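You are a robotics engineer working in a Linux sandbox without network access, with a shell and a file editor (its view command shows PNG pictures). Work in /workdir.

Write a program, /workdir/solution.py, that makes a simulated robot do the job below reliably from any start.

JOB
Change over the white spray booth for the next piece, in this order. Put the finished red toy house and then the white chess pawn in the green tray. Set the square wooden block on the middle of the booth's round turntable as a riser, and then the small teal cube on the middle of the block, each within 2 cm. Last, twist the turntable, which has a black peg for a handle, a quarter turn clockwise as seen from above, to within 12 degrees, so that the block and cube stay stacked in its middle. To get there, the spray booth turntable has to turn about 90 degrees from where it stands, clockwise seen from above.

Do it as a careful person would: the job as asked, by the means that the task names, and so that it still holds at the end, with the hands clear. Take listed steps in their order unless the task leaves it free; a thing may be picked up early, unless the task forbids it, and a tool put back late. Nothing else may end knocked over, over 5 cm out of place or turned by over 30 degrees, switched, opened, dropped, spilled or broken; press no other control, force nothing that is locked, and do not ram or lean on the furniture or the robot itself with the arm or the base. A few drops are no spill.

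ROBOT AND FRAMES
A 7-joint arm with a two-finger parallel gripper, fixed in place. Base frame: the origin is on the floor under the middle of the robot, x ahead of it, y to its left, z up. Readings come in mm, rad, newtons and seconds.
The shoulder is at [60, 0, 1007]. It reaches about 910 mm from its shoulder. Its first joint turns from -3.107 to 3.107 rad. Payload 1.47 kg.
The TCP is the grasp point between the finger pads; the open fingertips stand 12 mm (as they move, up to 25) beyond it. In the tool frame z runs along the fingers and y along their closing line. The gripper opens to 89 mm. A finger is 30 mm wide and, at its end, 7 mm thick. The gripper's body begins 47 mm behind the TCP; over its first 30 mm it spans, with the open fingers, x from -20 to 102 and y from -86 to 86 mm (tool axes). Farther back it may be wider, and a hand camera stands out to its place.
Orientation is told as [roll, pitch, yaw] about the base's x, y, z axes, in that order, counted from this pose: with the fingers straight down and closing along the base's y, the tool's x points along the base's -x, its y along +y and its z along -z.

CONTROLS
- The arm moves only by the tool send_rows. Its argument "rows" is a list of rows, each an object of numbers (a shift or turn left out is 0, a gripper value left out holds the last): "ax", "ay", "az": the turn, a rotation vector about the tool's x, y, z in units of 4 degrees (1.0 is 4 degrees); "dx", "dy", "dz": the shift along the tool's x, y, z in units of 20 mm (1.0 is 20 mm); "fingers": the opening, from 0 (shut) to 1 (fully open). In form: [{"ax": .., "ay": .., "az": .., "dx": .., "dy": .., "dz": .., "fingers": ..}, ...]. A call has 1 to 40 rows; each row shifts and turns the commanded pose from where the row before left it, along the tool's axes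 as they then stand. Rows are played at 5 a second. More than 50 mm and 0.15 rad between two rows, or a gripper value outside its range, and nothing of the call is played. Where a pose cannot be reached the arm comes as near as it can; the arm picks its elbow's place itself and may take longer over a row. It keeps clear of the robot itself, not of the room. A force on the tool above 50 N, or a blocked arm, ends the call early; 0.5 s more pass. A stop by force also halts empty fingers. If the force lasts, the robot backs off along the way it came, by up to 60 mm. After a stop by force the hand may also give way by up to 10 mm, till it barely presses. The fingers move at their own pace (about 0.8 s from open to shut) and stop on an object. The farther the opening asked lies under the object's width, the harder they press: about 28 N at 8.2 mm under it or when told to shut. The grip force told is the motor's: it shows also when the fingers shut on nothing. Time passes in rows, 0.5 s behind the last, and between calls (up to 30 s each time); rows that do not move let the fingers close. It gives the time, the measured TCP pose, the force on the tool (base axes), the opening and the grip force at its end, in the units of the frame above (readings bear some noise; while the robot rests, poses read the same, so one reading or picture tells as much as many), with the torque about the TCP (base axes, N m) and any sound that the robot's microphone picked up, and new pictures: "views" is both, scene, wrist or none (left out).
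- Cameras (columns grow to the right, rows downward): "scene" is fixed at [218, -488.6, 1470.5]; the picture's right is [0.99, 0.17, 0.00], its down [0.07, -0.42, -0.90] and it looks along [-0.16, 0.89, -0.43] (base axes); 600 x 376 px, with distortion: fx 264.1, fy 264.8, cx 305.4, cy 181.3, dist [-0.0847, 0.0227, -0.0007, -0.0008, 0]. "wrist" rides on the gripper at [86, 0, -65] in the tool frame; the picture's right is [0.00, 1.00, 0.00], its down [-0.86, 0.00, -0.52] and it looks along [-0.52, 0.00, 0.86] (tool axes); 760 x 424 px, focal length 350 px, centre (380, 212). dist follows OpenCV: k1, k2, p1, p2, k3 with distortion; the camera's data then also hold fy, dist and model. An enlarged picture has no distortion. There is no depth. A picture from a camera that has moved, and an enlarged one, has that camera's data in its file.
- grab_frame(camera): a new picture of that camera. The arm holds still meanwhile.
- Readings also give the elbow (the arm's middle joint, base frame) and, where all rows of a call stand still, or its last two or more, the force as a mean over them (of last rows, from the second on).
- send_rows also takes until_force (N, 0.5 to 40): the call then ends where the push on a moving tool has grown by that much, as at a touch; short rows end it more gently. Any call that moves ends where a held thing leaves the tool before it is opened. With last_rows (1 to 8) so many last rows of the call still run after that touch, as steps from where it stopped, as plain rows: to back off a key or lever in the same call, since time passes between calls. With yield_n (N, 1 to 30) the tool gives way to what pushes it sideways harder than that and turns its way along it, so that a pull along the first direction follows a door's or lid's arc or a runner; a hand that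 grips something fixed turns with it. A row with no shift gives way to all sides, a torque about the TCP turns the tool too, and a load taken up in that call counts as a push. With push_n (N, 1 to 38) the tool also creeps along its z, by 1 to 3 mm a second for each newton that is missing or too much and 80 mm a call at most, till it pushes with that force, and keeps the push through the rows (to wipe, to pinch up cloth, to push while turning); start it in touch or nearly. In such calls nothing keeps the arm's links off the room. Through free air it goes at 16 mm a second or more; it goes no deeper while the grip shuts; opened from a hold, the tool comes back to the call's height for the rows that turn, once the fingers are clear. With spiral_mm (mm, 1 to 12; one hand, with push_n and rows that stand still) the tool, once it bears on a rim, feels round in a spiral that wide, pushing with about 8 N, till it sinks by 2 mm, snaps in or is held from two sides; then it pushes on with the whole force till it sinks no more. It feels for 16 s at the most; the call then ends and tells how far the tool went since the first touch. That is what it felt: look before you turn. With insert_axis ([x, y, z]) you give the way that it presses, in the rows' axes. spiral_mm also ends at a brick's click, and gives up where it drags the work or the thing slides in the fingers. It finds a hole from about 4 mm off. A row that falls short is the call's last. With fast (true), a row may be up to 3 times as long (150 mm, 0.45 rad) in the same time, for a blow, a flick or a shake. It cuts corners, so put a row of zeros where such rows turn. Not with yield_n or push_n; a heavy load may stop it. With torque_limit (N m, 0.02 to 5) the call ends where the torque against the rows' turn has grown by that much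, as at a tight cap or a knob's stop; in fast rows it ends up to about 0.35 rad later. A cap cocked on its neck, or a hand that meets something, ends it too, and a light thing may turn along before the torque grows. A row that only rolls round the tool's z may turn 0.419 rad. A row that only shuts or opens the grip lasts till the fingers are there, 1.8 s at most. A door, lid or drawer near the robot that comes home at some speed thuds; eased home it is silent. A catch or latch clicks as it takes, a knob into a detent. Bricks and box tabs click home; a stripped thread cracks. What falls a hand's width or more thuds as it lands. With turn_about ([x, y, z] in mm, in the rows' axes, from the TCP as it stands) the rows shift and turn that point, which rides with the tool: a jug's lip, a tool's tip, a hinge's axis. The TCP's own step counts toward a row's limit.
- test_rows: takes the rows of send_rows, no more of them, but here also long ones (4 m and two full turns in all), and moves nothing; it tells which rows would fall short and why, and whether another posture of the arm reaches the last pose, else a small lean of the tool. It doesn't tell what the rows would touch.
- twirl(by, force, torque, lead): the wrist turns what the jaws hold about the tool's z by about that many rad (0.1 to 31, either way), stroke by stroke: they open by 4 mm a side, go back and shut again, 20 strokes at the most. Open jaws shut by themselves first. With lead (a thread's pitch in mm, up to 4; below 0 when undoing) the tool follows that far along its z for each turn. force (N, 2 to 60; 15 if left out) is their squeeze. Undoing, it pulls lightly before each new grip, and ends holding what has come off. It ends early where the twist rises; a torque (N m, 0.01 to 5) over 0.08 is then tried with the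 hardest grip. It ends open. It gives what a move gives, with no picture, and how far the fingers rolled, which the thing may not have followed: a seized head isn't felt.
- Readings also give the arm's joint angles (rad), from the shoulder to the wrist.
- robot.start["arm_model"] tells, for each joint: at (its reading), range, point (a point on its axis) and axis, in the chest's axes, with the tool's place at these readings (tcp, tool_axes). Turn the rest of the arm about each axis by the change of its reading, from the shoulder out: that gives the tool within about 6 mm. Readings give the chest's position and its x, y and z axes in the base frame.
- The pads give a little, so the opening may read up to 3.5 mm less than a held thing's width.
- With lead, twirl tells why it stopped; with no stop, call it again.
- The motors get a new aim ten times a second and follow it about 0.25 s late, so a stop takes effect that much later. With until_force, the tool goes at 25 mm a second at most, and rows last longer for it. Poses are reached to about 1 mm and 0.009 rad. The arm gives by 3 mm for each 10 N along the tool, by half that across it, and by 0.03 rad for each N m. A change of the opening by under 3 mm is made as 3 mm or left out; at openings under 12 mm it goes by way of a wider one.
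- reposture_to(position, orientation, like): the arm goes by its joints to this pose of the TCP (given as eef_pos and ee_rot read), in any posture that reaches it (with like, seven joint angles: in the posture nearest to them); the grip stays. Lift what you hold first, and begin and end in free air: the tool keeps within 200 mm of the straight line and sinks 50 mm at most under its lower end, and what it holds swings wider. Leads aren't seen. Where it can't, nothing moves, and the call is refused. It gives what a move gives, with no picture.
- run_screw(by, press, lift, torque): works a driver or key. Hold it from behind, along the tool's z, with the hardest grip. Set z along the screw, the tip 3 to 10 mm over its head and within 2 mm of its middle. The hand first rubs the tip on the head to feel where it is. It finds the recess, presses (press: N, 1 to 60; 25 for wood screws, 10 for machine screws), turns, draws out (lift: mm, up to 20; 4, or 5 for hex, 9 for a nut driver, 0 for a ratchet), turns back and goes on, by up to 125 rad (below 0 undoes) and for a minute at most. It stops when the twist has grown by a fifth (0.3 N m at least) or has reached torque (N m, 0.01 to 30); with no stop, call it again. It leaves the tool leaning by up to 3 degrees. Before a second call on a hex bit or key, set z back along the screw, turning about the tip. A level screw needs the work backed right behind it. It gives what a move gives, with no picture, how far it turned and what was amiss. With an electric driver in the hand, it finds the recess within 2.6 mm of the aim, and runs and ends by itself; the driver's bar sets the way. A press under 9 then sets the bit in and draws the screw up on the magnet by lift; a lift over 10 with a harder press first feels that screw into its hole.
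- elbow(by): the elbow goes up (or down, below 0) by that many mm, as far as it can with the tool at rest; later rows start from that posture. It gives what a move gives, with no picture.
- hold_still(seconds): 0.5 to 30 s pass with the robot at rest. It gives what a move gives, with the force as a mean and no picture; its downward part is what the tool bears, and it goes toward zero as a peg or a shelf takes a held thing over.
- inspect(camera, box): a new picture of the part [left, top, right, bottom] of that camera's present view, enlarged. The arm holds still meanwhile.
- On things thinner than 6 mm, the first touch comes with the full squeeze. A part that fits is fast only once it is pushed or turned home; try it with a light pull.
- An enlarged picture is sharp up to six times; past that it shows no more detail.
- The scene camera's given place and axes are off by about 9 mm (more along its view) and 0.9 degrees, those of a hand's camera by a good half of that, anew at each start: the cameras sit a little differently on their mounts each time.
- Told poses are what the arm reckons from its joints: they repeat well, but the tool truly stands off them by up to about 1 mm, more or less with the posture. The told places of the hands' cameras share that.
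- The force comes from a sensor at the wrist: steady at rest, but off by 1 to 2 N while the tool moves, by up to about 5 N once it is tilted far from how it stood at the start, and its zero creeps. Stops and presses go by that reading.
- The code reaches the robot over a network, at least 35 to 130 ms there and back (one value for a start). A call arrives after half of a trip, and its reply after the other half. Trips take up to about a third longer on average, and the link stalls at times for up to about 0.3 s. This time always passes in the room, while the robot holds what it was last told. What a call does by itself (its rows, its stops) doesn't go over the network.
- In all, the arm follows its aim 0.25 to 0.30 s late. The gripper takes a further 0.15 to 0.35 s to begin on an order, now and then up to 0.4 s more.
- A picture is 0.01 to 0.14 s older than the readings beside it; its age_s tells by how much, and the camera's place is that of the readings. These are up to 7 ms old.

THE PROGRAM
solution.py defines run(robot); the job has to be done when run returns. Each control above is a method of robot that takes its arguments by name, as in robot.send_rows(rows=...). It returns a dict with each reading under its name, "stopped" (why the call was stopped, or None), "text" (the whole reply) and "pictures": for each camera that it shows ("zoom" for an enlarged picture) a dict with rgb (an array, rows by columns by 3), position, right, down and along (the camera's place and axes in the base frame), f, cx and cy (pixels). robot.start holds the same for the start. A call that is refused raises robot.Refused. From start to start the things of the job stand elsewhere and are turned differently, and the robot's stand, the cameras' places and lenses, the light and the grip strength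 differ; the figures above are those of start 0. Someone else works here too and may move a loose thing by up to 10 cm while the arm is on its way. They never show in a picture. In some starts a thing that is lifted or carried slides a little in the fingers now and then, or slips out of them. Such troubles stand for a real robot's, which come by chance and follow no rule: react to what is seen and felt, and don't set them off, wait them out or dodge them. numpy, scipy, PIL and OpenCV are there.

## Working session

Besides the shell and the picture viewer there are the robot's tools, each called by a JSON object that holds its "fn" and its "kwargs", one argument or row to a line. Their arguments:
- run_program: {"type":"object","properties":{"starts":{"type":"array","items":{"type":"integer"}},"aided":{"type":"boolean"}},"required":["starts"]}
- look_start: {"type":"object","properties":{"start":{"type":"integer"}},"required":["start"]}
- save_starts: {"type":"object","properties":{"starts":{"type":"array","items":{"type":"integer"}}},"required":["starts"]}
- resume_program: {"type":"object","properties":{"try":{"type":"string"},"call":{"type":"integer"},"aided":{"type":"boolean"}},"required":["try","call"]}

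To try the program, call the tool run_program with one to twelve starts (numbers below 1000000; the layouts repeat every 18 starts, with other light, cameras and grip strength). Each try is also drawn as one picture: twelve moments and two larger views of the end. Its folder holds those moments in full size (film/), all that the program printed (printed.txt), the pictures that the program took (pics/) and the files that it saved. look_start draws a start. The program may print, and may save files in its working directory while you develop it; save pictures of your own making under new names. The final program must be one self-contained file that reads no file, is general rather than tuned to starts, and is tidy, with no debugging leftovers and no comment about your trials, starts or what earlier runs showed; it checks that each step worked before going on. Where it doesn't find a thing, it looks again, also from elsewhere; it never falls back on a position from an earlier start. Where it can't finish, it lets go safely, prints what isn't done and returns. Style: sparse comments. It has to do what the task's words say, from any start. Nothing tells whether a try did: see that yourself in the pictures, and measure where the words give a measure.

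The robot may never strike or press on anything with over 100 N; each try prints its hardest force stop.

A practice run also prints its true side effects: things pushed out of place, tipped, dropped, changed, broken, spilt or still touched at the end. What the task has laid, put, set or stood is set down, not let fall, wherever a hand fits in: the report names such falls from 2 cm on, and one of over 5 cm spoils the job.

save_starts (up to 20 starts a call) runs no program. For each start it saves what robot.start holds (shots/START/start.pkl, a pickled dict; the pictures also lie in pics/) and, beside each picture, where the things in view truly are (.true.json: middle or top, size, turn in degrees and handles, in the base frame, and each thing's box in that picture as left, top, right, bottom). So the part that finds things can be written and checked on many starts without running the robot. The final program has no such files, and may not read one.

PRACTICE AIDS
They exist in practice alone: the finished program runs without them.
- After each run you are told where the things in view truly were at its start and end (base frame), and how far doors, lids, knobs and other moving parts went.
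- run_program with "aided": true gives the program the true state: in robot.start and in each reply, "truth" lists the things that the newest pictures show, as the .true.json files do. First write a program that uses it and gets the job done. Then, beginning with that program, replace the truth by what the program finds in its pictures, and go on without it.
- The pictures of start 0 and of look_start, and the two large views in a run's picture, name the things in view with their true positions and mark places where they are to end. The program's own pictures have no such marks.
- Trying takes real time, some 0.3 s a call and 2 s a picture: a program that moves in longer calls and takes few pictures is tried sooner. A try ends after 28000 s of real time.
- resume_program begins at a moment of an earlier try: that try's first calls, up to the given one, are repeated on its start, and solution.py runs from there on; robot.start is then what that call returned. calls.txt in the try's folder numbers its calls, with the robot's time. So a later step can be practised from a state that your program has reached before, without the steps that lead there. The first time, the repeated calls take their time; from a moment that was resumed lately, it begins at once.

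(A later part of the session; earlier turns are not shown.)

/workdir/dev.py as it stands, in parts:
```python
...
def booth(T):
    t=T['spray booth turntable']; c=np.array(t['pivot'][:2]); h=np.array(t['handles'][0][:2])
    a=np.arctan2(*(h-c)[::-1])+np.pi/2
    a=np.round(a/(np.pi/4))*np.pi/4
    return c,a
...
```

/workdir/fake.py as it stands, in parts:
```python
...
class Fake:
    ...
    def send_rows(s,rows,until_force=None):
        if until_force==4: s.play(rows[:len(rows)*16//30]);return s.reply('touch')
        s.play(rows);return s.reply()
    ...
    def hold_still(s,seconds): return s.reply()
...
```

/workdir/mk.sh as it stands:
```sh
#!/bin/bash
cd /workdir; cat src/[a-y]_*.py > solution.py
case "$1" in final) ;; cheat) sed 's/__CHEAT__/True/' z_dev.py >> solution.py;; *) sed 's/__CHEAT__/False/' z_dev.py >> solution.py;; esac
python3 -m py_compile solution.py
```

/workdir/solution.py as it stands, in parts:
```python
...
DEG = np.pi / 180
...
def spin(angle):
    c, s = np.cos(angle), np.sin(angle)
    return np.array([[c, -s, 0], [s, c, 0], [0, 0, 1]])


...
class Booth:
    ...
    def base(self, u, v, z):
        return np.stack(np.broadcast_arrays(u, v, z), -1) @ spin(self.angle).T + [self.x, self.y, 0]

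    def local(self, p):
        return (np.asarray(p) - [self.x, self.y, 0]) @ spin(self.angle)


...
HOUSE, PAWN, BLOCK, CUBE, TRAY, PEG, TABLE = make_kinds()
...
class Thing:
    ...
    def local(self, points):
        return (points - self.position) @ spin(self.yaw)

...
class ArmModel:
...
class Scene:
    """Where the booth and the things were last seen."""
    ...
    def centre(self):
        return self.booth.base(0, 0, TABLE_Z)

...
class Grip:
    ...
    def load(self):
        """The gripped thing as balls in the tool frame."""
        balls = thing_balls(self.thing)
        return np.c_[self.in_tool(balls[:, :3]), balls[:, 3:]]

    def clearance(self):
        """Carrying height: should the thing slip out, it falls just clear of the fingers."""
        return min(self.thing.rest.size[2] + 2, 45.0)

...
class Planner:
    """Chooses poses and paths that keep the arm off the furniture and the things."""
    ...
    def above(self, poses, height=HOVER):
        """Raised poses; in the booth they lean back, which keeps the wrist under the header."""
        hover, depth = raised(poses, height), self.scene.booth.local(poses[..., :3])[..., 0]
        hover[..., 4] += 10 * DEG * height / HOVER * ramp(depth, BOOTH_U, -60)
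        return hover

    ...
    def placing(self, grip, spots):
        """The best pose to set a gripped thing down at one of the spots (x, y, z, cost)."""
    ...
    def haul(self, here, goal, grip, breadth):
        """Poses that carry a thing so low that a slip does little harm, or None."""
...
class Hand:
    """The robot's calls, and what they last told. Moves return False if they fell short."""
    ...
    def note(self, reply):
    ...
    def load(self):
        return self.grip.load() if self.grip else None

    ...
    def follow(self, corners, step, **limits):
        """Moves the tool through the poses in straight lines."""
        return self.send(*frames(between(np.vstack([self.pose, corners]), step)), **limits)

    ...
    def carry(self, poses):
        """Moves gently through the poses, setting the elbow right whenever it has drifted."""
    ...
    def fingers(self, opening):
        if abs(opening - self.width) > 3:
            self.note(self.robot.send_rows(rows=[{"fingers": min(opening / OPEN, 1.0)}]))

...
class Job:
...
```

```bash
cd /workdir && cat ex1.py | head -60; echo ------; cat ex2.py | head -60; echo -----; cat t6.py; for r in 032 033 034 035 036 037 038 039; do echo "== $r"; head -c 600 runs/${r}_start110/printed.txt; done
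```

```text
import pickle
def run(robot):
    st=[robot.start]; log=[]; K=Kin(robot.start)
    T={t['name']:t for t in robot.start['truth']}
    tt=T['spray booth turntable']; c=np.array(tt['pivot'][:2]); hh=np.array(tt['handles'][0][:2])
    a=np.arctan2(*(hh-c)[::-1])+np.pi/2
    def B(u,v,z): return np.array([c[0]+u*np.cos(a)-v*np.sin(a),c[1]+u*np.sin(a)+v*np.cos(a),z])
    def rec(r,tag):
        st[0]=r; print(tag,r['t'],r['eef_pos'],r['ee_rot'],r['joint angles'],r['elbow'],r['wrist_force'],r['stopped'])
        log.append((tag,r))
    def pose(): return np.array(st[0]['eef_pos']),Rot.from_euler('xyz',st[0]['ee_rot']).as_matrix()@R0
    def go(p,R,tag,step=30,**k):
        p0,Ra=pose(); w=Rot.from_matrix(Ra.T@R).as_rotvec()
        n=int(max(1,np.ceil(np.linalg.norm(p-p0)/step),np.ceil(np.linalg.norm(w)/.12)))
        rows=[]
        for i in range(n):
            d=(Ra@Rot.from_rotvec(w*i/n).as_matrix()).T@(p-p0)/n/20; r=np.degrees(w/n)/4
            rows.append(dict(dx=d[0],dy=d[1],dz=d[2],ax=r[0],ay=r[1],az=r[2]))
        rows=[{a:float(b) for a,b in r.items()} for r in rows]
        if tag=='left': print(robot.test_rows(rows=rows))
        rec(robot.send_rows(rows=rows,**k),tag)
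        p1,R1=pose(); print('   err',np.round(p1-p,1),np.degrees(Rot.from_matrix(R1.T@R).magnitude()),'q3=0:',np.round(K.ik(p,R,[head(p),-.5,0,2.3,0,1,0])[0],2))
    def head(p): return np.arctan2(p[1],p[0]-60)
    S=np.array([60,0,0.])
    p,R=pose(); d=(p-S)[:2]; az=np.arctan2(d[1],d[0])
    go(np.array([60+300*np.cos(az),300*np.sin(az),1170]),R,'back')
    p=B(-310,0,1120); h=head(p); R=ori(h,np.radians(25))
    q=K.ik(p,R,[h,-.5,0,2.3,0,1,0])[0]
    try:
        r=robot.reposture_to(position=p.tolist(),orientation=Rot.from_matrix(R@R0).as_euler('xyz').tolist(),like=q.tolist()); rec(r,'repost'); print(r['text'])
    except robot.Refused as e:
        print(e)
        p0,Ra=pose()
        go(p0,ori(az+np.pi/2*np.sign(st[0]['joint angles'][6])*-1,0),'spin')
        go(p0,ori(az,0),'spin')
        go(p,R,'there')
    r=robot.grab_frame(camera='wrist'); print(r.keys(), r['text'])
    p=B(-290,250,1120); go(p,ori(head(p),np.radians(31)),'left',views='both')
    p=B(-290,-200,1120); go(p,ori(head(p),np.radians(31)),'right',views='both')
    p=B(-150,0,1080); go(p,ori(head(p),np.radians(45)),'in',views='both')
    hp=np.array(T['toy house']['centre']); h=head(hp); R=ori(h,np.radians(35))
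    go(hp-R[:,2]*90,R,'house',views='both')
    go(hp-R[:,2]*90+[0,0,0],ori(h,np.radians(55)),'house2',views='both')
    go(hp+[-120*np.cos(h),-120*np.sin(h),50],ori(h,np.radians(65)),'house3',views='both')
    p=B(-200,0,1060); go(p,ori(head(p),np.radians(35)),'out',views='none')
    for n in ('chess pawn','wooden block','test cube','green tray'):
        hp=np.array(T[n]['centre']); h=head(hp); R=ori(h,np.radians(25))
        go(hp-R[:,2]*120,R,n,views='both')
    pickle.dump(log,open('log.pkl','wb'))
------
import pickle
def run(robot):
    st=[robot.start]; log=[]; K=Kin(robot.start)
    T={t['name']:t for t in robot.start['truth']}
    tt=T['spray booth turntable']; c=np.array(tt['pivot'][:2]); hh=np.array(tt['handles'][0][:2])
    a=np.arctan2(*(hh-c)[::-1])+np.pi/2
    def B(u,v,z): return np.array([c[0]+u*np.cos(a)-v*np.sin(a),c[1]+u*np.sin(a)+v*np.cos(a),z])
    def rec(r,tag):
        st[0]=r; print(tag,r['t'],r['eef_pos'],r['ee_rot'],r['joint angles'],r['elbow'],r['wrist_force'],r['stopped'])
        log.append((tag,r))
    def pose(): return np.array(st[0]['eef_pos']),Rot.from_euler('xyz',st[0]['ee_rot']).as_matrix()@R0
    def go(p,R,tag,step=30,**k):
        p0,Ra=pose(); w=Rot.from_matrix(Ra.T@R).as_rotvec()
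        n=int(max(1,np.ceil(np.linalg.norm(p-p0)/step),np.ceil(np.linalg.norm(w)/.12)))
        rows=[]
        for i in range(n):
            d=(Ra@Rot.from_rotvec(w*i/n).as_matrix()).T@(p-p0)/n/20; r=np.degrees(w/n)/4
            rows.append(dict(dx=d[0],dy=d[1],dz=d[2],ax=r[0],ay=r[1],az=r[2]))
        rows=[{a:float(b) for a,b in r.items()} for r in rows]
        pass
        rec(robot.send_rows(rows=rows,**k),tag)
        p1,R1=pose(); print('   err',np.round(p1-p,1),np.degrees(Rot.from_matrix(R1.T@R).magnitude()),'q3=0:',np.round(K.ik(p,R,[head(p),-.5,0,2.3,0,1,0])[0],2))
    def head(p): return np.arctan2(p[1],p[0]-60)
    S=np.array([60,0,0.])
    p,R=pose(); d=(p-S)[:2]; az=np.arctan2(d[1],d[0])
    go(np.array([60+300*np.cos(az),300*np.sin(az),1170]),R,'back')
    p=B(-310,0,1120); h=head(p); R=ori(h,np.radians(25))
    q=K.ik(p,R,[h,-.5,0,2.3,0,1,0])[0]
    try:
        r=robot.reposture_to(position=p.tolist(),orientation=Rot.from_matrix(R@R0).as_euler('xyz').tolist(),like=q.tolist()); rec(r,'repost'); pass
    except robot.Refused as e:
        print(e)
        p0,Ra=pose()
        go(p0,ori(az+np.pi/2*np.sign(st[0]['joint angles'][6])*-1,0),'spin')
        go(p0,ori(az,0),'spin')
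        go(p,R,'there')

    def pj(pic,P):
        q=np.array([pic['right'],pic['down'],pic['along']])@(np.array(P)-pic['position']);return np.array([pic['cx'],pic['cy']])+pic['f']*q[:2]/q[2]
    def zoom(cam,P,w,h):
        pic=robot.grab_frame(camera=cam)['pictures'][cam];x,y=pj(pic,P);H,W=pic['rgb'].shape[:2]
        box=[int(max(0,x-w)),int(max(0,y-h)),int(min(W,x+w)),int(min(H,y+h))]
        r=robot.inspect(camera=cam,box=box);print(box,r['pictures']['zoom']['rgb'].shape,r['pictures']['zoom']['f'])
    cam=robot.start['pictures']['scene']['position']
    p=np.array([400,120,1130.]);v=p+[0,0,100]-cam;hv=np.arctan2(v[1],v[0])
    for hh,t in ():
        R=ori(hh,t);go(p,R,'show');zoom('scene',p-R[:,2]*130,150,110)
    for n in ('chess pawn','toy house'):
        hp=np.array(T[n]['centre']); h=head(hp) if n=='chess pawn' else 0
        if n=='chess pawn':
            go(B(-290,-100,1050),ori(h,np.radians(20)),'via')
            go(hp+[-40*np.cos(h),-40*np.sin(h),70],ori(h,np.radians(20)),n);zoom('wrist',hp,80,80)
            go(hp+[-70*np.cos(h),-70*np.sin(h),30],ori(h,np.radians(50)),n);zoom('wrist',hp,80,80)
            go(hp+[-0*np.cos(h),-0*np.sin(h),100],ori(h,np.radians(20)),n)
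            go(B(-230,100,1060),ori(0,np.radians(35)),n)
        else:
            go(hp+[-30,0,60],ori(h,np.radians(35)),n);zoom('wrist',hp,90,90)
            go(hp+[-90,0,30],ori(h,np.radians(60)),n);zoom('wrist',hp,90,90)
            go(hp+[-30,-110,50],ori(h,np.radians(40)),n);zoom('wrist',hp,90,90)
    go(B(-150,0,1000),ori(0,np.radians(35)),'f',views='wrist')
-----
from dev import *;import glob,sys
exec(''.join(open(f).read() for f in sorted(glob.glob('src/[a-y]_*.py'))))
np.set_printoptions(suppress=True,precision=1,linewidth=170)
== 032
[456.3, 502.5, 962.0] [0.003, 0.609, -2.604] 39.9 [-0.2, -0.1, 0.0] None
== 033
[233.0, 582.8, 983.0] [-0.005, 0.712, -2.362] 39.9 [-0.3, 0.1, -0.4] None
== 034
[431.4, 566.5, 977.8] [0.0, 0.745, -1.623] 60.0 [-0.2, -0.6, -0.4] None
== 035
[430.5, 567.3, 1021.7] [0.011, 0.869, -1.618] 88.9 [-0.5, -0.4, 0.0] None
== 036
[153.5, 492.7, 931.4] [0.002, 0.784, -2.161] 25.1 [-0.3, -0.5, 0.1] None
== 037
[426.5, 478.2, 991.8] [0.0, 0.78, -1.616] 25.1 [-0.1, -0.7, -0.1] None
== 038
[428.9, 554.5, 1056.3] [-0.003, 0.963, -1.628] 88.9 [-0.5, -0.1, -0.1] None
== 039
[518.2, 546.9, 964.7] [0.002, 0.609, -1.831] 0.0 [-0.4, -0.4, 0.1] None
```

```bash
cd /workdir && grep -H "slipped out" runs/*/log.txt | grep SETBACK | cut -c1-120; ls runs/*/log.txt | wc -l
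```

```text
runs/012_start0/log.txt:!! SETBACK go the cube slipped out
runs/012_start13/log.txt:!! SETBACK go the pawn slipped out
runs/019_start11/log.txt:!! SETBACK pick the house slipped out
runs/019_start11/log.txt:!! SETBACK go the house slipped out
runs/025_start0/log.txt:!! SETBACK go the pawn slipped out
runs/025_start0/log.txt:!! SETBACK go the pawn slipped out
runs/025_start15/log.txt:!! SETBACK go the block slipped out
runs/025_start15/log.txt:!! SETBACK go the cube slipped out
runs/026_start0/log.txt:!! SETBACK go the pawn slipped out
runs/026_start11/log.txt:!! SETBACK go the house slipped out
runs/026_start15/log.txt:!! SETBACK go the pawn slipped out
runs/027_start11/log.txt:!! SETBACK go the house slipped out
runs/027_start11/log.txt:!! SETBACK go the house slipped out
runs/027_start22/log.txt:!! SETBACK go the house slipped out
runs/028_start21/log.txt:!! SETBACK go the house slipped out
runs/040_start103/log.txt:!! SETBACK go the house slipped out
runs/040_start110/log.txt:!! SETBACK go the block slipped out
runs/040_start110/log.txt:!! SETBACK go the cube slipped out
runs/040_start22/log.txt:!! SETBACK go the block slipped out
runs/040_start22/log.txt:!! SETBACK go the block slipped out
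runs/041_start112/log.txt:!! SETBACK go the house slipped out
runs/041_start115/log.txt:!! SETBACK go the block slipped out
runs/047_start36/log.txt:!! SETBACK go the cube slipped out
runs/048_start313/log.txt:!! SETBACK go the block slipped out
60
```

```bash
cd /workdir && cat > mkrep.py <<'EOF'
"""Dev only: replay a recorded carry with another grip command. usage: mkrep.py run first under"""
import pickle,sys,pprint
R,first,under=sys.argv[1],int(sys.argv[2]),float(sys.argv[3])
C=pickle.load(open(f'runs/{R}/calls.pkl','rb'))
assert C[first+1][1]['rows']==[{'fingers':0}] or C[first+1][1]['rows'][0].get('fingers')==0, C[first+1][1]
w=C[first+1][2]['gripper_width']
calls=[];k=first+2
while True:
    calls.append((C[k][0],C[k][1]))
    if C[k][2].get('gripper_width',9)<3: break
    k+=1
print(w,len(calls),C[k][2]['eef_pos'],C[k][2]['t'])
open('solution.py','w').write(f'''import numpy as np
from scipy.spatial.transform import Rotation
CALLS={calls!r}
def run(robot):
    r=robot.send_rows(rows=[dict(fingers={max(0,w-under)/88.9})])
    print('grip',r['gripper_width'],r['gripper_force'],r['t'])
    for name,a in CALLS:
        q=getattr(robot,name)(**a)
        if name=='grab_frame': continue
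        r=q
        print(name,r['t'],r['eef_pos'],r['gripper_width'],r['gripper_force'],(r['stopped'] or '')[:50])
        if r['stopped']: break
    A=Rotation.from_euler('xyz',r['ee_rot']).as_matrix()@np.diag([-1.,1,-1])
    print('fingers along',A[:,2].round(2))
    d=(np.array([0,0,14.])-8*A[:,2])@A/20
    r=robot.send_rows(rows=[dict(dx=d[0],dy=d[1],dz=d[2])]*5+[dict(fingers=1.0)],views='both')
    for t in r['truth']:
        if t['name'] in ('wooden block','test cube','toy house','chess pawn'): print(t['name'],t['centre'],t['yaw'],t.get('tilt'))
''')
EOF
python3 mkrep.py 040_start110 125 2.5; sed -n 120,131p runs/040_start110/calls.txt
```

```text
24.7 1 [289.2, 510.7, 955.8] 229.6
120 214.3 s grab_frame
121 217.2 s reposture_to
122 218.3 s hold_still
123 218.3 s grab_frame
124 220.5 s send_rows
125 224.1 s send_rows
126 226.1 s send_rows
127 229.6 s send_rows
128 231.4 s send_rows
129 233.2 s send_rows
130 234.8 s reposture_to
131 235.8 s hold_still
```

{"fn": "resume_program", "kwargs": {
  "try": "040_start110",
  "call": 125,
  "aided": true
}}

```text
start 110: the program ran to its end; ended at 232 s after 3 calls; force stops 0; side effects: none; picture: runs/055_start110/film.png
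truly, at the start (base frame, mm): toy house middle [463.0, 505.0, 952.0], turned -60.0 degrees; green tray middle [44.0, 754.0, 917.0], turned 29.0 degrees; chess pawn middle [224.0, 457.0, 925.0], turned 47.0 degrees; wooden block middle [85.0, 535.0, 915.0], turned 156.0 degrees; spray booth turntable top top [431.0, 573.0, 930.0], turned -45.0 degrees; test cube middle [158.0, 501.0, 912.0], turned 145.0 degrees; spray booth turntable middle [432.0, 572.0, 923.0], turned to 0.0 degrees (shut 0.0, open 360.0); spray booth fan switch middle [462.0, 292.0, 1327.0], turned to -0.0 degrees (shut 0.0, open 50.0); primer sprayer trigger middle [578.0, 223.0, 1066.0], turned to -0.0 degrees (shut 0.0, open 20.0); primer sprayer middle [599.0, 202.0, 1006.0], turned -45.0 degrees
truly, at the end (base frame, mm): toy house middle [25.0, 744.0, 926.0], turned -1.0 degrees; green tray middle [44.0, 754.0, 917.0], turned 29.0 degrees; chess pawn middle [78.0, 775.0, 929.0], turned 58.0 degrees; wooden block middle [431.0, 573.0, 945.0], turned 177.0 degrees; spray booth turntable top top [431.0, 573.0, 930.0], turned -45.0 degrees; test cube middle [244.0, 492.0, 912.0], turned -175.0 degrees; spray booth turntable middle [432.0, 572.0, 923.0], turned to 0.1 degrees (shut 0.0, open 360.0); spray booth fan switch middle [462.0, 292.0, 1327.0], turned to -0.0 degrees (shut 0.0, open 50.0); primed drawer middle [239.0, 591.0, 719.0], slid to 0.0 (shut 0.0, open 380.0); primer sprayer trigger middle [578.0, 223.0, 1066.0], turned to -0.0 degrees (shut 0.0, open 20.0); primer sprayer middle [599.0, 202.0, 1006.0], turned -45.0 degrees
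truly, parts that move: spray booth turntable turns from 0 (shut) to 360 (open) degrees: 0 at the start, 0 to 0.1 on the way, 0.1 at the end; spray booth fan switch turns from 0 (shut) to 50 (open) degrees: -0 at the start, -0 to -0 on the way, -0 at the end; primer sprayer trigger turns from 0 (shut) to 20 (open) degrees: -0 at the start, -0 to -0 on the way, -0 at the end; primed drawer slides from 0 (shut) to 380 (open) mm: 0 at the start, 0 to 0 on the way, 0 at the end; moulds drawer slides from 0 (shut) to 380 (open) mm: 0 at the start, 0 to 0 on the way, 0 at the end
grip 24.7 18.3 225.7
send_rows 229.0 [294.5, 509.9, 963.2] 22.8 0.1 stopped in row 12: the held thing left the tool; t
fingers along [-0.36  0.59 -0.72]
toy house [25.0, 744.0, 926.0] -1.0 0
chess pawn [78.0, 775.0, 929.0] 58.0 0
wooden block [431.0, 573.0, 945.0] 177.0 0
test cube [244.0, 492.0, 912.0] -175.0 0
```

```bash
cd /workdir && cat > t39.py <<'EOF'
import pickle,glob,numpy as np
for R in sorted(glob.glob('runs/0[2-4]*/calls.pkl')):
    C=pickle.load(open(R,'rb'));D=pickle.load(open(R.replace('calls','data'),'rb'))
    last=None;held=False
    for k,(n,a,r) in enumerate(C):
        if n=='send_rows' and 'fingers' in a['rows'][0]:
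            held=a['rows'][0]['fingers']==0 and r['gripper_width']>10
            if held: last=k;w=r['gripper_width'];t0=r['t']
        elif held and r.get('gripper_width',99)<3:
            held=False
            pic=sum(c[0]=='grab_frame' for c in C[:k])
            name={24:'test cube',25:'test cube',60:'wooden block',59:'wooden block'}.get(round(w),'toy house' if w>31 else 'chess pawn')
            res=next((d['truth'][name] for d in D if d['n']>pic and name in d['fresh']),None)
            print(R[5:-10],last-1,name,w,'at',r['eef_pos'],'->',res and (res['centre'],res.get('tilt')))
EOF
python3 t39.py; python3 mkrep.py 025_start15 120 2.5
```

```text
025_start0 56 chess pawn 19.0 at [298.1, 271.0, 1077.6] -> ([245.0, 246.0, 911.0], 99)
025_start0 74 toy house 48.3 at [246.1, 250.7, 960.0] -> ([208.0, 522.0, 926.0], 0)
025_start15 119 test cube 25.3 at [432.3, 241.8, 1011.7] -> ([572.0, 290.0, 972.0], 90)
026_start0 69 chess pawn 19.0 at [363.4, 223.4, 963.2] -> ([354.0, 181.0, 911.0], 99)
026_start11 27 toy house 32.0 at [22.5, 748.8, 1018.6] -> None
026_start15 48 chess pawn 19.6 at [427.7, 184.5, 969.3] -> ([410.0, 173.0, 911.0], 99)
027_start11 19 toy house 32.0 at [228.1, 587.0, 982.3] -> ([284.0, 638.0, 934.0], 0)
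027_start11 32 toy house 32.0 at [207.3, 571.6, 981.9] -> ([244.0, 630.0, 928.0], 90)
027_start22 24 toy house 40.0 at [578.1, 194.6, 1007.5] -> ([674.0, 143.0, 946.0], 90)
028_start21 23 toy house 32.0 at [205.9, 644.2, 1007.3] -> ([231.0, 662.0, 934.0], 0)
040_start103 23 toy house 31.9 at [622.4, 208.0, 1007.0] -> ([684.0, 177.0, 952.0], 0)
040_start110 94 wooden block 60.0 at [60.6, 609.8, 1001.7] -> ([53.0, 631.0, 915.0], 0)
040_start110 125 test cube 24.7 at [289.2, 510.7, 955.8] -> ([240.0, 507.0, 912.0], 90)
040_start22 60 wooden block 60.1 at [453.6, 303.8, 1002.5] -> ([425.0, 334.0, 915.0], 0)
040_start22 71 wooden block 60.1 at [653.8, 147.3, 989.0] -> ([645.0, 159.0, 945.0], 0)
041_start115 59 wooden block 60.0 at [271.7, 585.4, 1007.8] -> ([249.0, 596.0, 927.0], 0)
047_start36 105 test cube 24.9 at [463.6, 222.5, 987.9] -> ([449.0, 249.0, 924.0], 0)
048_start313 58 wooden block 60.0 at [156.9, 577.1, 1002.2] -> ([118.0, 588.0, 915.0], 0)Traceback (most recent call last):
  File "/workdir/mkrep.py", line 5, in <module>
    assert C[first+1][1]['rows']==[{'fingers':0}] or C[first+1][1]['rows'][0].get('fingers')==0, C[first+1][1]
           ^^^^^^^^^^^^^^^^^^^^^^^^^^^^^^^^^^^^^^^^^^^^^^^^^^^^^^^^^^^^^^^^^^^^^^^^^^^^^^^^^^^^
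AssertionError: {'rows': [{'dx': 0.3127091517969669, 'dy': -1.229175491549285e-17, 'dz': -0.3135848136661193, 'ax': -4.4089090735248114e-15, 'ay': 9.606028456661216e-16, 'az': 3.793383457727569e-15}, {'dx': 0.31270915179696296, 'dy': 0.0, 'dz': -0.31358481366611524, 'ax': 0.0, 'ay': 0.0, 'az': 0.0}, {'dx': 0.31270915179696696, 'dy': 0.0, 'dz': -0.3135848136661193, 'ax': 0.0, 'ay': 0.0, 'az': 0.0}, {'dx': 0.31270915179696696, 'dy': 0.0, 'dz': -0.3135848136661193, 'ax': 0.0, 'ay': 0.0, 'az': 0.0}, {'dx': 0.31270915179696696, 'dy': 0.0, 'dz': -0.3135848136661193, 'ax': 0.0, 'ay': 0.0, 'az': 0.0}, {'dx': 0.31270915179696296, 'dy': 0.0, 'dz': -0.31358481366611524, 'ax': 0.0, 'ay': 0.0, 'az': 0.0}, {'dx': 0.31270915179696696, 'dy': 0.0, 'dz': -0.3135848136661193, 'ax': 0.0, 'ay': 0.0, 'az': 0.0}]}
```

```bash
cd /workdir && python3 mkrep.py 025_start15 119 2.5
```

```text
25.3 6 [432.3, 241.8, 1011.7] 241.1
```

{"fn": "resume_program", "kwargs": {
  "try": "025_start15",
  "call": 119,
  "aided": true
}}

```text
start 15: the program ran to its end; ended at 244 s after 8 calls; force stops 0; side effects: cube tipped; picture: runs/056_start15/film.png
truly, at the start (base frame, mm): toy house middle [539.0, 242.0, 952.0], turned 49.0 degrees; green tray middle [243.0, 508.0, 917.0], turned 50.0 degrees; chess pawn middle [530.0, 90.0, 925.0], turned 102.0 degrees; wooden block middle [264.0, 258.0, 915.0], turned -70.0 degrees; spray booth turntable top top [573.0, 290.0, 930.0], turned -45.0 degrees; test cube middle [285.0, 169.0, 912.0], turned 57.0 degrees; spray booth turntable middle [574.0, 289.0, 923.0], turned to 0.0 degrees (shut 0.0, open 360.0); spray booth fan switch middle [603.0, 9.0, 1327.0], turned to -0.0 degrees (shut 0.0, open 50.0); primer sprayer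 trigger middle [672.0, -36.0, 1066.0], turned to -0.0 degrees (shut 0.0, open 20.0); primer sprayer middle [693.0, -57.0, 1006.0], turned -45.0 degrees
truly, at the end (base frame, mm): 
truly, parts that move: spray booth turntable turns from 0 (shut) to 360 (open) degrees: 0 at the start, -0.2 to 0 on the way, -0.2 at the end; spray booth fan switch turns from 0 (shut) to 50 (open) degrees: -0 at the start, -0 to -0 on the way, -0 at the end; primer sprayer trigger turns from 0 (shut) to 20 (open) degrees: -0 at the start, -0 to -0 on the way, -0 at the end; primed drawer slides from 0 (shut) to 380 (open) mm: 0 at the start, 0 to 0 on the way, 0 at the end; moulds drawer slides from 0 (shut) to 380 (open) mm: 0 at the start, 0 to 0 on the way, 0 at the end
grip 24.9 17.3 231.8
send_rows 233.9 [277.3, 174.2, 993.8] 24.9 17.6 
send_rows 235.6 [354.2, 220.7, 1004.9] 24.9 17.4 
reposture_to 236.7 [353.8, 220.7, 1005.0] 24.9 17.1 
send_rows 238.6 [440.9, 236.3, 1028.0] 24.9 17.2 
send_rows 240.0 [432.8, 241.9, 1012.9] 24.9 17.1 
reposture_to 241.2 [432.7, 241.6, 1013.0] 22.0 0.1 the held thing left the tool; the commanded pose i
fingers along [ 0.56  0.02 -0.83]
```

```bash
cd /workdir && python3 mkrep.py 027_start22 24 2.5
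```

```text
40.0 1 [578.1, 194.6, 1007.5] 57.6
```

{"fn": "resume_program", "kwargs": {
  "try": "027_start22",
  "call": 24,
  "aided": true
}}

```text
start 22: the program ran to its end; ended at 55 s after 3 calls; force stops 0; side effects: none; picture: runs/057_start22/film.png
truly, at the start (base frame, mm): toy house middle [636.0, 97.0, 952.0], turned -108.0 degrees; green tray middle [432.0, 534.0, 917.0], turned 89.0 degrees; chess pawn middle [403.0, -124.0, 925.0], turned 26.0 degrees; wooden block middle [427.0, 324.0, 915.0], turned -9.0 degrees; spray booth turntable top top [660.0, 150.0, 930.0], turned -90.0 degrees; test cube middle [421.0, 390.0, 912.0], turned 78.0 degrees; spray booth turntable middle [660.0, 149.0, 923.0], turned to 0.0 degrees (shut 0.0, open 360.0)
truly, at the end (base frame, mm): toy house middle [679.0, 136.0, 946.0], turned -60.0 degrees; green tray middle [432.0, 534.0, 917.0], turned 89.0 degrees; chess pawn middle [403.0, -124.0, 925.0], turned 26.0 degrees; wooden block middle [427.0, 324.0, 915.0], turned -9.0 degrees; spray booth turntable top top [660.0, 150.0, 930.0], turned -90.0 degrees; test cube middle [421.0, 390.0, 912.0], turned 78.0 degrees; spray booth turntable middle [660.0, 149.0, 923.0], turned to 0.0 degrees (shut 0.0, open 360.0); spray booth fan switch middle [483.0, -70.0, 1327.0], turned to -0.0 degrees (shut 0.0, open 50.0); primed drawer middle [537.0, 299.0, 719.0], slid to 0.0 (shut 0.0, open 380.0); primer sprayer trigger middle [500.0, -232.0, 1066.0], turned to -0.0 degrees (shut 0.0, open 20.0)
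truly, parts that move: spray booth turntable turns from 0 (shut) to 360 (open) degrees: 0 at the start, 0 to 0 on the way, 0 at the end; primer sprayer trigger turns from 0 (shut) to 20 (open) degrees: -0 at the start, -0 to -0 on the way, -0 at the end; primed drawer slides from 0 (shut) to 380 (open) mm: 0 at the start, 0 to 0 on the way, 0 at the end; spray booth fan switch turns from 0 (shut) to 50 (open) degrees: -0 at the start, -0 to -0 on the way, -0 at the end
grip 40.0 18.2 50.0
send_rows 52.7 [578.0, 195.7, 1007.5] 37.1 0.0 stopped in row 11: the held thing left the tool; t
fingers along [ 0.62 -0.14 -0.77]
toy house [679.0, 136.0, 946.0] -60.0 136
chess pawn [403.0, -124.0, 925.0] 26.0 0
wooden block [427.0, 324.0, 915.0] -9.0 0
test cube [421.0, 390.0, 912.0] 78.0 0
```

```bash
cd /workdir && python3 mkrep.py 026_start15 48 2.5
```

```text
19.6 1 [427.7, 184.5, 969.3] 97.3
```

{"fn": "resume_program", "kwargs": {
  "try": "026_start15",
  "call": 48,
  "aided": true
}}

```text
start 15: the program ran to its end; ended at 98 s after 3 calls; force stops 0; side effects: none; picture: runs/058_start15/film.png
truly, at the start (base frame, mm): toy house middle [539.0, 242.0, 952.0], turned 49.0 degrees; green tray middle [243.0, 508.0, 917.0], turned 50.0 degrees; chess pawn middle [530.0, 90.0, 925.0], turned 102.0 degrees; wooden block middle [264.0, 258.0, 915.0], turned -70.0 degrees; spray booth turntable top top [573.0, 290.0, 930.0], turned -45.0 degrees; test cube middle [285.0, 169.0, 912.0], turned 57.0 degrees; spray booth turntable middle [574.0, 289.0, 923.0], turned to 0.0 degrees (shut 0.0, open 360.0); spray booth fan switch middle [603.0, 9.0, 1327.0], turned to -0.0 degrees (shut 0.0, open 50.0); primer sprayer trigger middle [672.0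, -36.0, 1066.0], turned to -0.0 degrees (shut 0.0, open 20.0); primer sprayer middle [693.0, -57.0, 1006.0], turned -45.0 degrees
truly, at the end (base frame, mm): toy house middle [214.0, 474.0, 926.0], turned 52.0 degrees; green tray middle [243.0, 508.0, 917.0], turned 50.0 degrees; chess pawn middle [409.0, 172.0, 911.0], turned 70.0 degrees; wooden block middle [264.0, 258.0, 915.0], turned -70.0 degrees; spray booth turntable top top [573.0, 290.0, 930.0], turned -45.0 degrees; test cube middle [285.0, 169.0, 912.0], turned 57.0 degrees; spray booth turntable middle [574.0, 289.0, 923.0], turned to 0.0 degrees (shut 0.0, open 360.0); primer sprayer trigger middle [672.0, -36.0, 1066.0], turned to -0.0 degrees (shut 0.0, open 20.0); primed drawer middle [380.0, 309.0, 719.0], slid to 0.0 (shut 0.0, open 380.0); spray booth fan switch middle [603.0, 9.0, 1327.0], turned to -0.0 degrees (shut 0.0, open 50.0); primer sprayer middle [693.0, -57.0, 1006.0], turned -45.0 degrees
truly, parts that move: spray booth turntable turns from 0 (shut) to 360 (open) degrees: 0 at the start, 0 to 0 on the way, 0 at the end; spray booth fan switch turns from 0 (shut) to 50 (open) degrees: -0 at the start, -0 to -0 on the way, -0 at the end; primer sprayer trigger turns from 0 (shut) to 20 (open) degrees: -0 at the start, -0 to -0 on the way, -0 at the end; primed drawer slides from 0 (shut) to 380 (open) mm: 0 at the start, 0 to 0 on the way, 0 at the end; moulds drawer slides from 0 (shut) to 380 (open) mm: 0 at the start, 0 to 0 on the way, 0 at the end
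grip 19.6 17.4 92.6
send_rows 95.4 [428.8, 183.9, 968.3] 17.2 0.1 stopped in row 11: the held thing left the tool; t
fingers along [ 0.61 -0.17 -0.78]
toy house [214.0, 474.0, 926.0] 52.0 0
chess pawn [409.0, 172.0, 911.0] 70.0 99
wooden block [264.0, 258.0, 915.0] -70.0 0
test cube [285.0, 169.0, 912.0] 57.0 0
```

```bash
cd /workdir && cat > mkrep2.py <<'EOF'
"""Dev only: the real cube carry from a resumed moment. usage: mkrep2.py run under seed"""
import pickle,sys,glob
R,under,seed=sys.argv[1],float(sys.argv[2]),int(sys.argv[3])
C=pickle.load(open(f'runs/{R}/calls.pkl','rb'));D=pickle.load(open(f'runs/{R}/data.pkl','rb'))
s=C[0][2];s={k:s[k] for k in ('arm_model','chest axes','chest position')}
T=D[-1]['truth'];tray=T['green tray'];cube=next(d['truth']['test cube'] for d in D if 'test cube' in d['truth'])
src=''.join(open(f).read() for f in sorted(glob.glob('src/[a-y]_*.py')))
open('solution.py','w').write(src+f'''
def run(robot):
    hand=Hand.__new__(Hand);hand.robot,hand.arm,hand.grip=robot,ArmModel({s!r}),None;hand.note(robot.start)
    job=Job.__new__(Job);job.hand=hand;job.scene=sc=Scene(Booth(*{tuple(map(float,D[-1]['booth']))!r}));sc.doubt=0.
    job.planner=pl=Planner(hand.arm,sc);pl.random=np.random.default_rng({seed})
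    c=sc.centre()
    sc.things[TABLE]=Thing(TABLE,TABLE.rests[0],c-[0,0,10]);sc.things[BLOCK]=Thing(BLOCK,BLOCK.rests[0],c,sc.booth.angle)
    sc.things[PEG]=Thing(PEG,PEG.rests[0],sc.booth.base(0,-90,930.))
    sc.things[TRAY]=Thing(TRAY,TRAY.rests[0],np.array([*{tray['centre'][:2]!r},900.]),{tray['yaw']}*DEG)
    cube=Thing(CUBE,CUBE.rests[0],np.array([*{cube['centre'][:2]!r},900.]),hand.pose[3])
    grip=Grip(cube,hand.pose,25,51)
    hand.fingers(max(0,25-{under})) ; hand.grip=grip
    pose=pl.placing(grip,np.array([[*c[:2],960,0]]))[1]
    look=pose-np.r_[85*spin(pose[3])[:,0],0,0]
    for goal in (look,pl.above(pose,grip.clearance())):
        way=pl.haul(hand.pose,goal,grip,1)
        if not hand.carry(way): break
        robot.hold_still(seconds=2.5)
    print('TCP',sc.booth.local(hand.position).round(),round(hand.pose[4]/DEG),hand.width,hand.stopped)
    hand.grip=None
    hand.follow([pl.above(hand.pose,50)-np.r_[50*spin(hand.pose[3])[:,0],0,0]],10)
    r=robot.send_rows(rows=[dict(fingers=1.0)],views='both')
    for t in r['truth']:
        if t['name']=='test cube': print('CUBE',sc.booth.local(t['centre']).round(),t['yaw'],t.get('tilt'))
''')
EOF
python3 mkrep2.py 054_start410 25 0
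```

```text
(no output)
```

{"fn": "resume_program", "kwargs": {
  "try": "053_start410",
  "call": 131,
  "aided": true
}}

```text
start 410: the program ran to its end; ended at 278 s after 15 calls; force stops 0; side effects: cube tipped; cube was dropped, not set down; picture: runs/059_start410/film.png
truly, at the start (base frame, mm): toy house middle [455.0, 452.0, 952.0], turned 3.0 degrees; green tray middle [101.0, 518.0, 917.0], turned 50.0 degrees; chess pawn middle [383.0, 237.0, 925.0], turned -128.0 degrees; wooden block middle [173.0, 411.0, 915.0], turned -128.0 degrees; spray booth turntable top top [502.0, 431.0, 930.0], turned -45.0 degrees; test cube middle [223.0, 358.0, 912.0], turned 17.0 degrees; spray booth turntable middle [503.0, 430.0, 923.0], turned to -0.0 degrees (shut 0.0, open 360.0); spray booth fan switch middle [533.0, 151.0, 1327.0], turned to -0.0 degrees (shut 0.0, open 50.0); primer sprayer trigger middle [609.0, 98.0, 1066.0], turned to -0.0 degrees (shut 0.0, open 20.0); primer sprayer middle [631.0, 76.0, 1006.0], turned -45.0 degrees
truly, at the end (base frame, mm): toy house middle [74.0, 488.0, 926.0], turned -44.0 degrees; green tray middle [100.0, 518.0, 917.0], turned 50.0 degrees; chess pawn middle [113.0, 532.0, 929.0], turned -113.0 degrees; wooden block middle [500.0, 431.0, 945.0], turned -106.0 degrees; spray booth turntable top top [502.0, 431.0, 930.0], turned -45.0 degrees; test cube middle [535.0, 567.0, 924.0], turned 13.0 degrees; spray booth turntable middle [503.0, 430.0, 923.0], turned to -0.0 degrees (shut 0.0, open 360.0); primer sprayer trigger middle [609.0, 98.0, 1066.0], turned to -0.0 degrees (shut 0.0, open 20.0); spray booth fan switch middle [533.0, 151.0, 1327.0], turned to -0.0 degrees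 (shut 0.0, open 50.0); primer sprayer middle [631.0, 76.0, 1006.0], turned -45.0 degrees; primed drawer middle [309.0, 450.0, 719.0], slid to 0.0 (shut 0.0, open 380.0)
truly, parts that move: spray booth turntable turns from 0 (shut) to 360 (open) degrees: -0 at the start, -0 to 0.2 on the way, -0 at the end; spray booth fan switch turns from 0 (shut) to 50 (open) degrees: -0 at the start, -0 to -0 on the way, -0 at the end; primer sprayer trigger turns from 0 (shut) to 20 (open) degrees: -0 at the start, -0 to -0 on the way, -0 at the end; primed drawer slides from 0 (shut) to 380 (open) mm: 0 at the start, 0 to 0 on the way, 0 at the end; moulds drawer slides from 0 (shut) to 380 (open) mm: 0 at the start, 0 to 0 on the way, 0 at the end
TCP [  82.   16. 1018.] 49 24.9 None
CUBE [121.  70. 924.] 13.0 90
```

```bash
cd /workdir && python3 mkrep2.py 054_start410 2.5 0
```

```text
(no output)
```

{"fn": "resume_program", "kwargs": {
  "try": "053_start410",
  "call": 131,
  "aided": true
}}

```text
start 410: the program ran to its end; ended at 277 s after 14 calls; force stops 0; side effects: cube tipped; cube was dropped, not set down; picture: runs/060_start410/film.png
truly, at the start (base frame, mm): toy house middle [455.0, 452.0, 952.0], turned 3.0 degrees; green tray middle [101.0, 518.0, 917.0], turned 50.0 degrees; chess pawn middle [383.0, 237.0, 925.0], turned -128.0 degrees; wooden block middle [173.0, 411.0, 915.0], turned -128.0 degrees; spray booth turntable top top [502.0, 431.0, 930.0], turned -45.0 degrees; test cube middle [223.0, 358.0, 912.0], turned 17.0 degrees; spray booth turntable middle [503.0, 430.0, 923.0], turned to -0.0 degrees (shut 0.0, open 360.0); spray booth fan switch middle [533.0, 151.0, 1327.0], turned to -0.0 degrees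 (shut 0.0, open 50.0); primer sprayer trigger middle [609.0, 98.0, 1066.0], turned to -0.0 degrees (shut 0.0, open 20.0); primer sprayer middle [631.0, 76.0, 1006.0], turned -45.0 degrees
truly, at the end (base frame, mm): toy house middle [74.0, 488.0, 926.0], turned -44.0 degrees; green tray middle [100.0, 518.0, 917.0], turned 50.0 degrees; chess pawn middle [113.0, 532.0, 929.0], turned -113.0 degrees; wooden block middle [500.0, 431.0, 945.0], turned -105.0 degrees; spray booth turntable top top [502.0, 431.0, 930.0], turned -45.0 degrees; test cube middle [499.0, 567.0, 924.0], turned -147.0 degrees; spray booth turntable middle [503.0, 430.0, 923.0], turned to 0.3 degrees (shut 0.0, open 360.0); primer sprayer trigger middle [609.0, 98.0, 1066.0], turned to -0.0 degrees (shut 0.0, open 20.0); spray booth fan switch middle [533.0, 151.0, 1327.0], turned to -0.0 degrees (shut 0.0, open 50.0); primer sprayer middle [631.0, 76.0, 1006.0], turned -45.0 degrees; primed drawer middle [309.0, 450.0, 719.0], slid to 0.0 (shut 0.0, open 380.0)
truly, parts that move: spray booth turntable turns from 0 (shut) to 360 (open) degrees: -0 at the start, -0 to 0.3 on the way, 0.3 at the end; spray booth fan switch turns from 0 (shut) to 50 (open) degrees: -0 at the start, -0 to -0 on the way, -0 at the end; primer sprayer trigger turns from 0 (shut) to 20 (open) degrees: -0 at the start, -0 to -0 on the way, -0 at the end; primed drawer slides from 0 (shut) to 380 (open) mm: 0 at the start, 0 to 0 on the way, 0 at the end; moulds drawer slides from 0 (shut) to 380 (open) mm: 0 at the start, 0 to 0 on the way, 0 at the end
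TCP [  82.   17. 1018.] 49 24.9 None
CUBE [ 96.  96. 924.] -147.0 90
```

```bash
cd /workdir && python3 mkrep.py 040_start110 125 12
```

```text
24.7 1 [289.2, 510.7, 955.8] 229.6
```

{"fn": "resume_program", "kwargs": {
  "try": "040_start110",
  "call": 125,
  "aided": true
}}

```text
start 110: the program ran to its end; ended at 233 s after 3 calls; force stops 0; side effects: cube tipped; cube on the floor; cube was dropped, not set down; picture: runs/061_start110/film.png
truly, at the start (base frame, mm): toy house middle [463.0, 505.0, 952.0], turned -60.0 degrees; green tray middle [44.0, 754.0, 917.0], turned 29.0 degrees; chess pawn middle [224.0, 457.0, 925.0], turned 47.0 degrees; wooden block middle [85.0, 535.0, 915.0], turned 156.0 degrees; spray booth turntable top top [431.0, 573.0, 930.0], turned -45.0 degrees; test cube middle [158.0, 501.0, 912.0], turned 145.0 degrees; spray booth turntable middle [432.0, 572.0, 923.0], turned to 0.0 degrees (shut 0.0, open 360.0); spray booth fan switch middle [462.0, 292.0, 1327.0], turned to -0.0 degrees (shut 0.0, open 50.0); primer sprayer trigger middle [578.0, 223.0, 1066.0], turned to -0.0 degrees (shut 0.0, open 20.0); primer sprayer middle [599.0, 202.0, 1006.0], turned -45.0 degrees
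truly, at the end (base frame, mm): toy house middle [25.0, 744.0, 926.0], turned -1.0 degrees; green tray middle [44.0, 754.0, 917.0], turned 29.0 degrees; chess pawn middle [78.0, 775.0, 929.0], turned 58.0 degrees; wooden block middle [431.0, 573.0, 945.0], turned 177.0 degrees; spray booth turntable top top [431.0, 573.0, 930.0], turned -45.0 degrees; spray booth turntable middle [432.0, 572.0, 923.0], turned to 0.1 degrees (shut 0.0, open 360.0); primer sprayer trigger middle [578.0, 223.0, 1066.0], turned to -0.0 degrees (shut 0.0, open 20.0); spray booth fan switch middle [462.0, 292.0, 1327.0], turned to -0.0 degrees (shut 0.0, open 50.0); primer sprayer middle [599.0, 202.0, 1006.0], turned -45.0 degrees; primed drawer middle [239.0, 591.0, 719.0], slid to 0.0 (shut 0.0, open 380.0)
truly, parts that move: spray booth turntable turns from 0 (shut) to 360 (open) degrees: 0 at the start, 0 to 0.1 on the way, 0.1 at the end; spray booth fan switch turns from 0 (shut) to 50 (open) degrees: -0 at the start, -0 to -0 on the way, -0 at the end; primer sprayer trigger turns from 0 (shut) to 20 (open) degrees: -0 at the start, -0 to -0 on the way, -0 at the end; primed drawer slides from 0 (shut) to 380 (open) mm: 0 at the start, 0 to 0 on the way, 0 at the end; moulds drawer slides from 0 (shut) to 380 (open) mm: 0 at the start, 0 to 0 on the way, 0 at the end
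grip 24.7 26.8 225.5
send_rows 230.4 [381.4, 489.9, 979.3] 24.7 25.5 
fingers along [-0.08  0.71 -0.7 ]
toy house [25.0, 744.0, 926.0] -1.0 0
chess pawn [78.0, 775.0, 929.0] 58.0 0
wooden block [431.0, 573.0, 945.0] 177.0 0
```

```bash
cd /workdir && python3 mkrep.py 040_start110 125 3.5
```

```text
24.7 1 [289.2, 510.7, 955.8] 229.6
```

{"fn": "resume_program", "kwargs": {
  "try": "040_start110",
  "call": 125,
  "aided": true
}}

```text
start 110: the program ran to its end; ended at 233 s after 3 calls; force stops 0; side effects: cube tipped; cube was dropped, not set down; picture: runs/062_start110/film.png
truly, at the start (base frame, mm): toy house middle [463.0, 505.0, 952.0], turned -60.0 degrees; green tray middle [44.0, 754.0, 917.0], turned 29.0 degrees; chess pawn middle [224.0, 457.0, 925.0], turned 47.0 degrees; wooden block middle [85.0, 535.0, 915.0], turned 156.0 degrees; spray booth turntable top top [431.0, 573.0, 930.0], turned -45.0 degrees; test cube middle [158.0, 501.0, 912.0], turned 145.0 degrees; spray booth turntable middle [432.0, 572.0, 923.0], turned to 0.0 degrees (shut 0.0, open 360.0); spray booth fan switch middle [462.0, 292.0, 1327.0], turned to -0.0 degrees (shut 0.0, open 50.0); primer sprayer trigger middle [578.0, 223.0, 1066.0], turned to -0.0 degrees (shut 0.0, open 20.0); primer sprayer middle [599.0, 202.0, 1006.0], turned -45.0 degrees
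truly, at the end (base frame, mm): toy house middle [25.0, 744.0, 926.0], turned -1.0 degrees; green tray middle [44.0, 754.0, 917.0], turned 29.0 degrees; chess pawn middle [78.0, 775.0, 929.0], turned 58.0 degrees; wooden block middle [431.0, 573.0, 945.0], turned 177.0 degrees; spray booth turntable top top [431.0, 573.0, 930.0], turned -45.0 degrees; test cube middle [362.0, 333.0, 912.0], turned 102.0 degrees; spray booth turntable middle [432.0, 572.0, 923.0], turned to 0.1 degrees (shut 0.0, open 360.0); primer sprayer trigger middle [578.0, 223.0, 1066.0], turned to -0.0 degrees (shut 0.0, open 20.0); spray booth fan switch middle [462.0, 292.0, 1327.0], turned to -0.0 degrees (shut 0.0, open 50.0); primer sprayer middle [599.0, 202.0, 1006.0], turned -45.0 degrees; primed drawer middle [239.0, 591.0, 719.0], slid to 0.0 (shut 0.0, open 380.0)
truly, parts that move: spray booth turntable turns from 0 (shut) to 360 (open) degrees: 0 at the start, 0 to 0.1 on the way, 0.1 at the end; spray booth fan switch turns from 0 (shut) to 50 (open) degrees: -0 at the start, -0 to -0 on the way, -0 at the end; primer sprayer trigger turns from 0 (shut) to 20 (open) degrees: -0 at the start, -0 to -0 on the way, -0 at the end; primed drawer slides from 0 (shut) to 380 (open) mm: 0 at the start, 0 to 0 on the way, 0 at the end; moulds drawer slides from 0 (shut) to 380 (open) mm: 0 at the start, 0 to 0 on the way, 0 at the end
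grip 24.7 18.5 225.7
send_rows 230.5 [381.7, 489.7, 979.7] 24.7 17.2 
fingers along [-0.09  0.71 -0.7 ]
toy house [25.0, 744.0, 926.0] -1.0 0
chess pawn [78.0, 775.0, 929.0] 58.0 0
wooden block [431.0, 573.0, 945.0] 177.0 0
test cube [362.0, 333.0, 912.0] 102.0 90
```

```bash
cd /workdir && python3 mkrep.py 040_start110 125 1.7
```

```text
24.7 1 [289.2, 510.7, 955.8] 229.6
```

{"fn": "resume_program", "kwargs": {
  "try": "040_start110",
  "call": 125,
  "aided": true
}}

```text
start 110: the program ran to its end; ended at 233 s after 3 calls; force stops 0; side effects: cube tipped; cube was dropped, not set down; picture: runs/063_start110/film.png
truly, at the start (base frame, mm): toy house middle [463.0, 505.0, 952.0], turned -60.0 degrees; green tray middle [44.0, 754.0, 917.0], turned 29.0 degrees; chess pawn middle [224.0, 457.0, 925.0], turned 47.0 degrees; wooden block middle [85.0, 535.0, 915.0], turned 156.0 degrees; spray booth turntable top top [431.0, 573.0, 930.0], turned -45.0 degrees; test cube middle [158.0, 501.0, 912.0], turned 145.0 degrees; spray booth turntable middle [432.0, 572.0, 923.0], turned to 0.0 degrees (shut 0.0, open 360.0); spray booth fan switch middle [462.0, 292.0, 1327.0], turned to -0.0 degrees (shut 0.0, open 50.0); primer sprayer trigger middle [578.0, 223.0, 1066.0], turned to -0.0 degrees (shut 0.0, open 20.0); primer sprayer middle [599.0, 202.0, 1006.0], turned -45.0 degrees
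truly, at the end (base frame, mm): toy house middle [25.0, 744.0, 926.0], turned -1.0 degrees; green tray middle [44.0, 754.0, 917.0], turned 29.0 degrees; chess pawn middle [78.0, 775.0, 929.0], turned 58.0 degrees; wooden block middle [431.0, 573.0, 945.0], turned 177.0 degrees; spray booth turntable top top [431.0, 573.0, 930.0], turned -45.0 degrees; test cube middle [378.0, 338.0, 912.0], turned -40.0 degrees; spray booth turntable middle [432.0, 572.0, 923.0], turned to 0.1 degrees (shut 0.0, open 360.0); primer sprayer trigger middle [578.0, 223.0, 1066.0], turned to -0.0 degrees (shut 0.0, open 20.0); spray booth fan switch middle [462.0, 292.0, 1327.0], turned to -0.0 degrees (shut 0.0, open 50.0); primer sprayer middle [599.0, 202.0, 1006.0], turned -45.0 degrees; primed drawer middle [239.0, 591.0, 719.0], slid to 0.0 (shut 0.0, open 380.0)
truly, parts that move: spray booth turntable turns from 0 (shut) to 360 (open) degrees: 0 at the start, 0 to 0.1 on the way, 0.1 at the end; spray booth fan switch turns from 0 (shut) to 50 (open) degrees: -0 at the start, -0 to -0 on the way, -0 at the end; primer sprayer trigger turns from 0 (shut) to 20 (open) degrees: -0 at the start, -0 to -0 on the way, -0 at the end; primed drawer slides from 0 (shut) to 380 (open) mm: 0 at the start, 0 to 0 on the way, 0 at the end; moulds drawer slides from 0 (shut) to 380 (open) mm: 0 at the start, 0 to 0 on the way, 0 at the end
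grip 24.7 18.0 225.7
send_rows 230.5 [381.8, 490.2, 979.4] 24.7 16.7 
fingers along [-0.09  0.71 -0.7 ]
toy house [25.0, 744.0, 926.0] -1.0 0
chess pawn [78.0, 775.0, 929.0] 58.0 0
wooden block [431.0, 573.0, 945.0] 177.0 0
test cube [378.0, 338.0, 912.0] -40.0 180
```

```bash
cd /workdir && ./mk.sh final && cmp solution.py final_v5.py && echo same
```

```text
same
```

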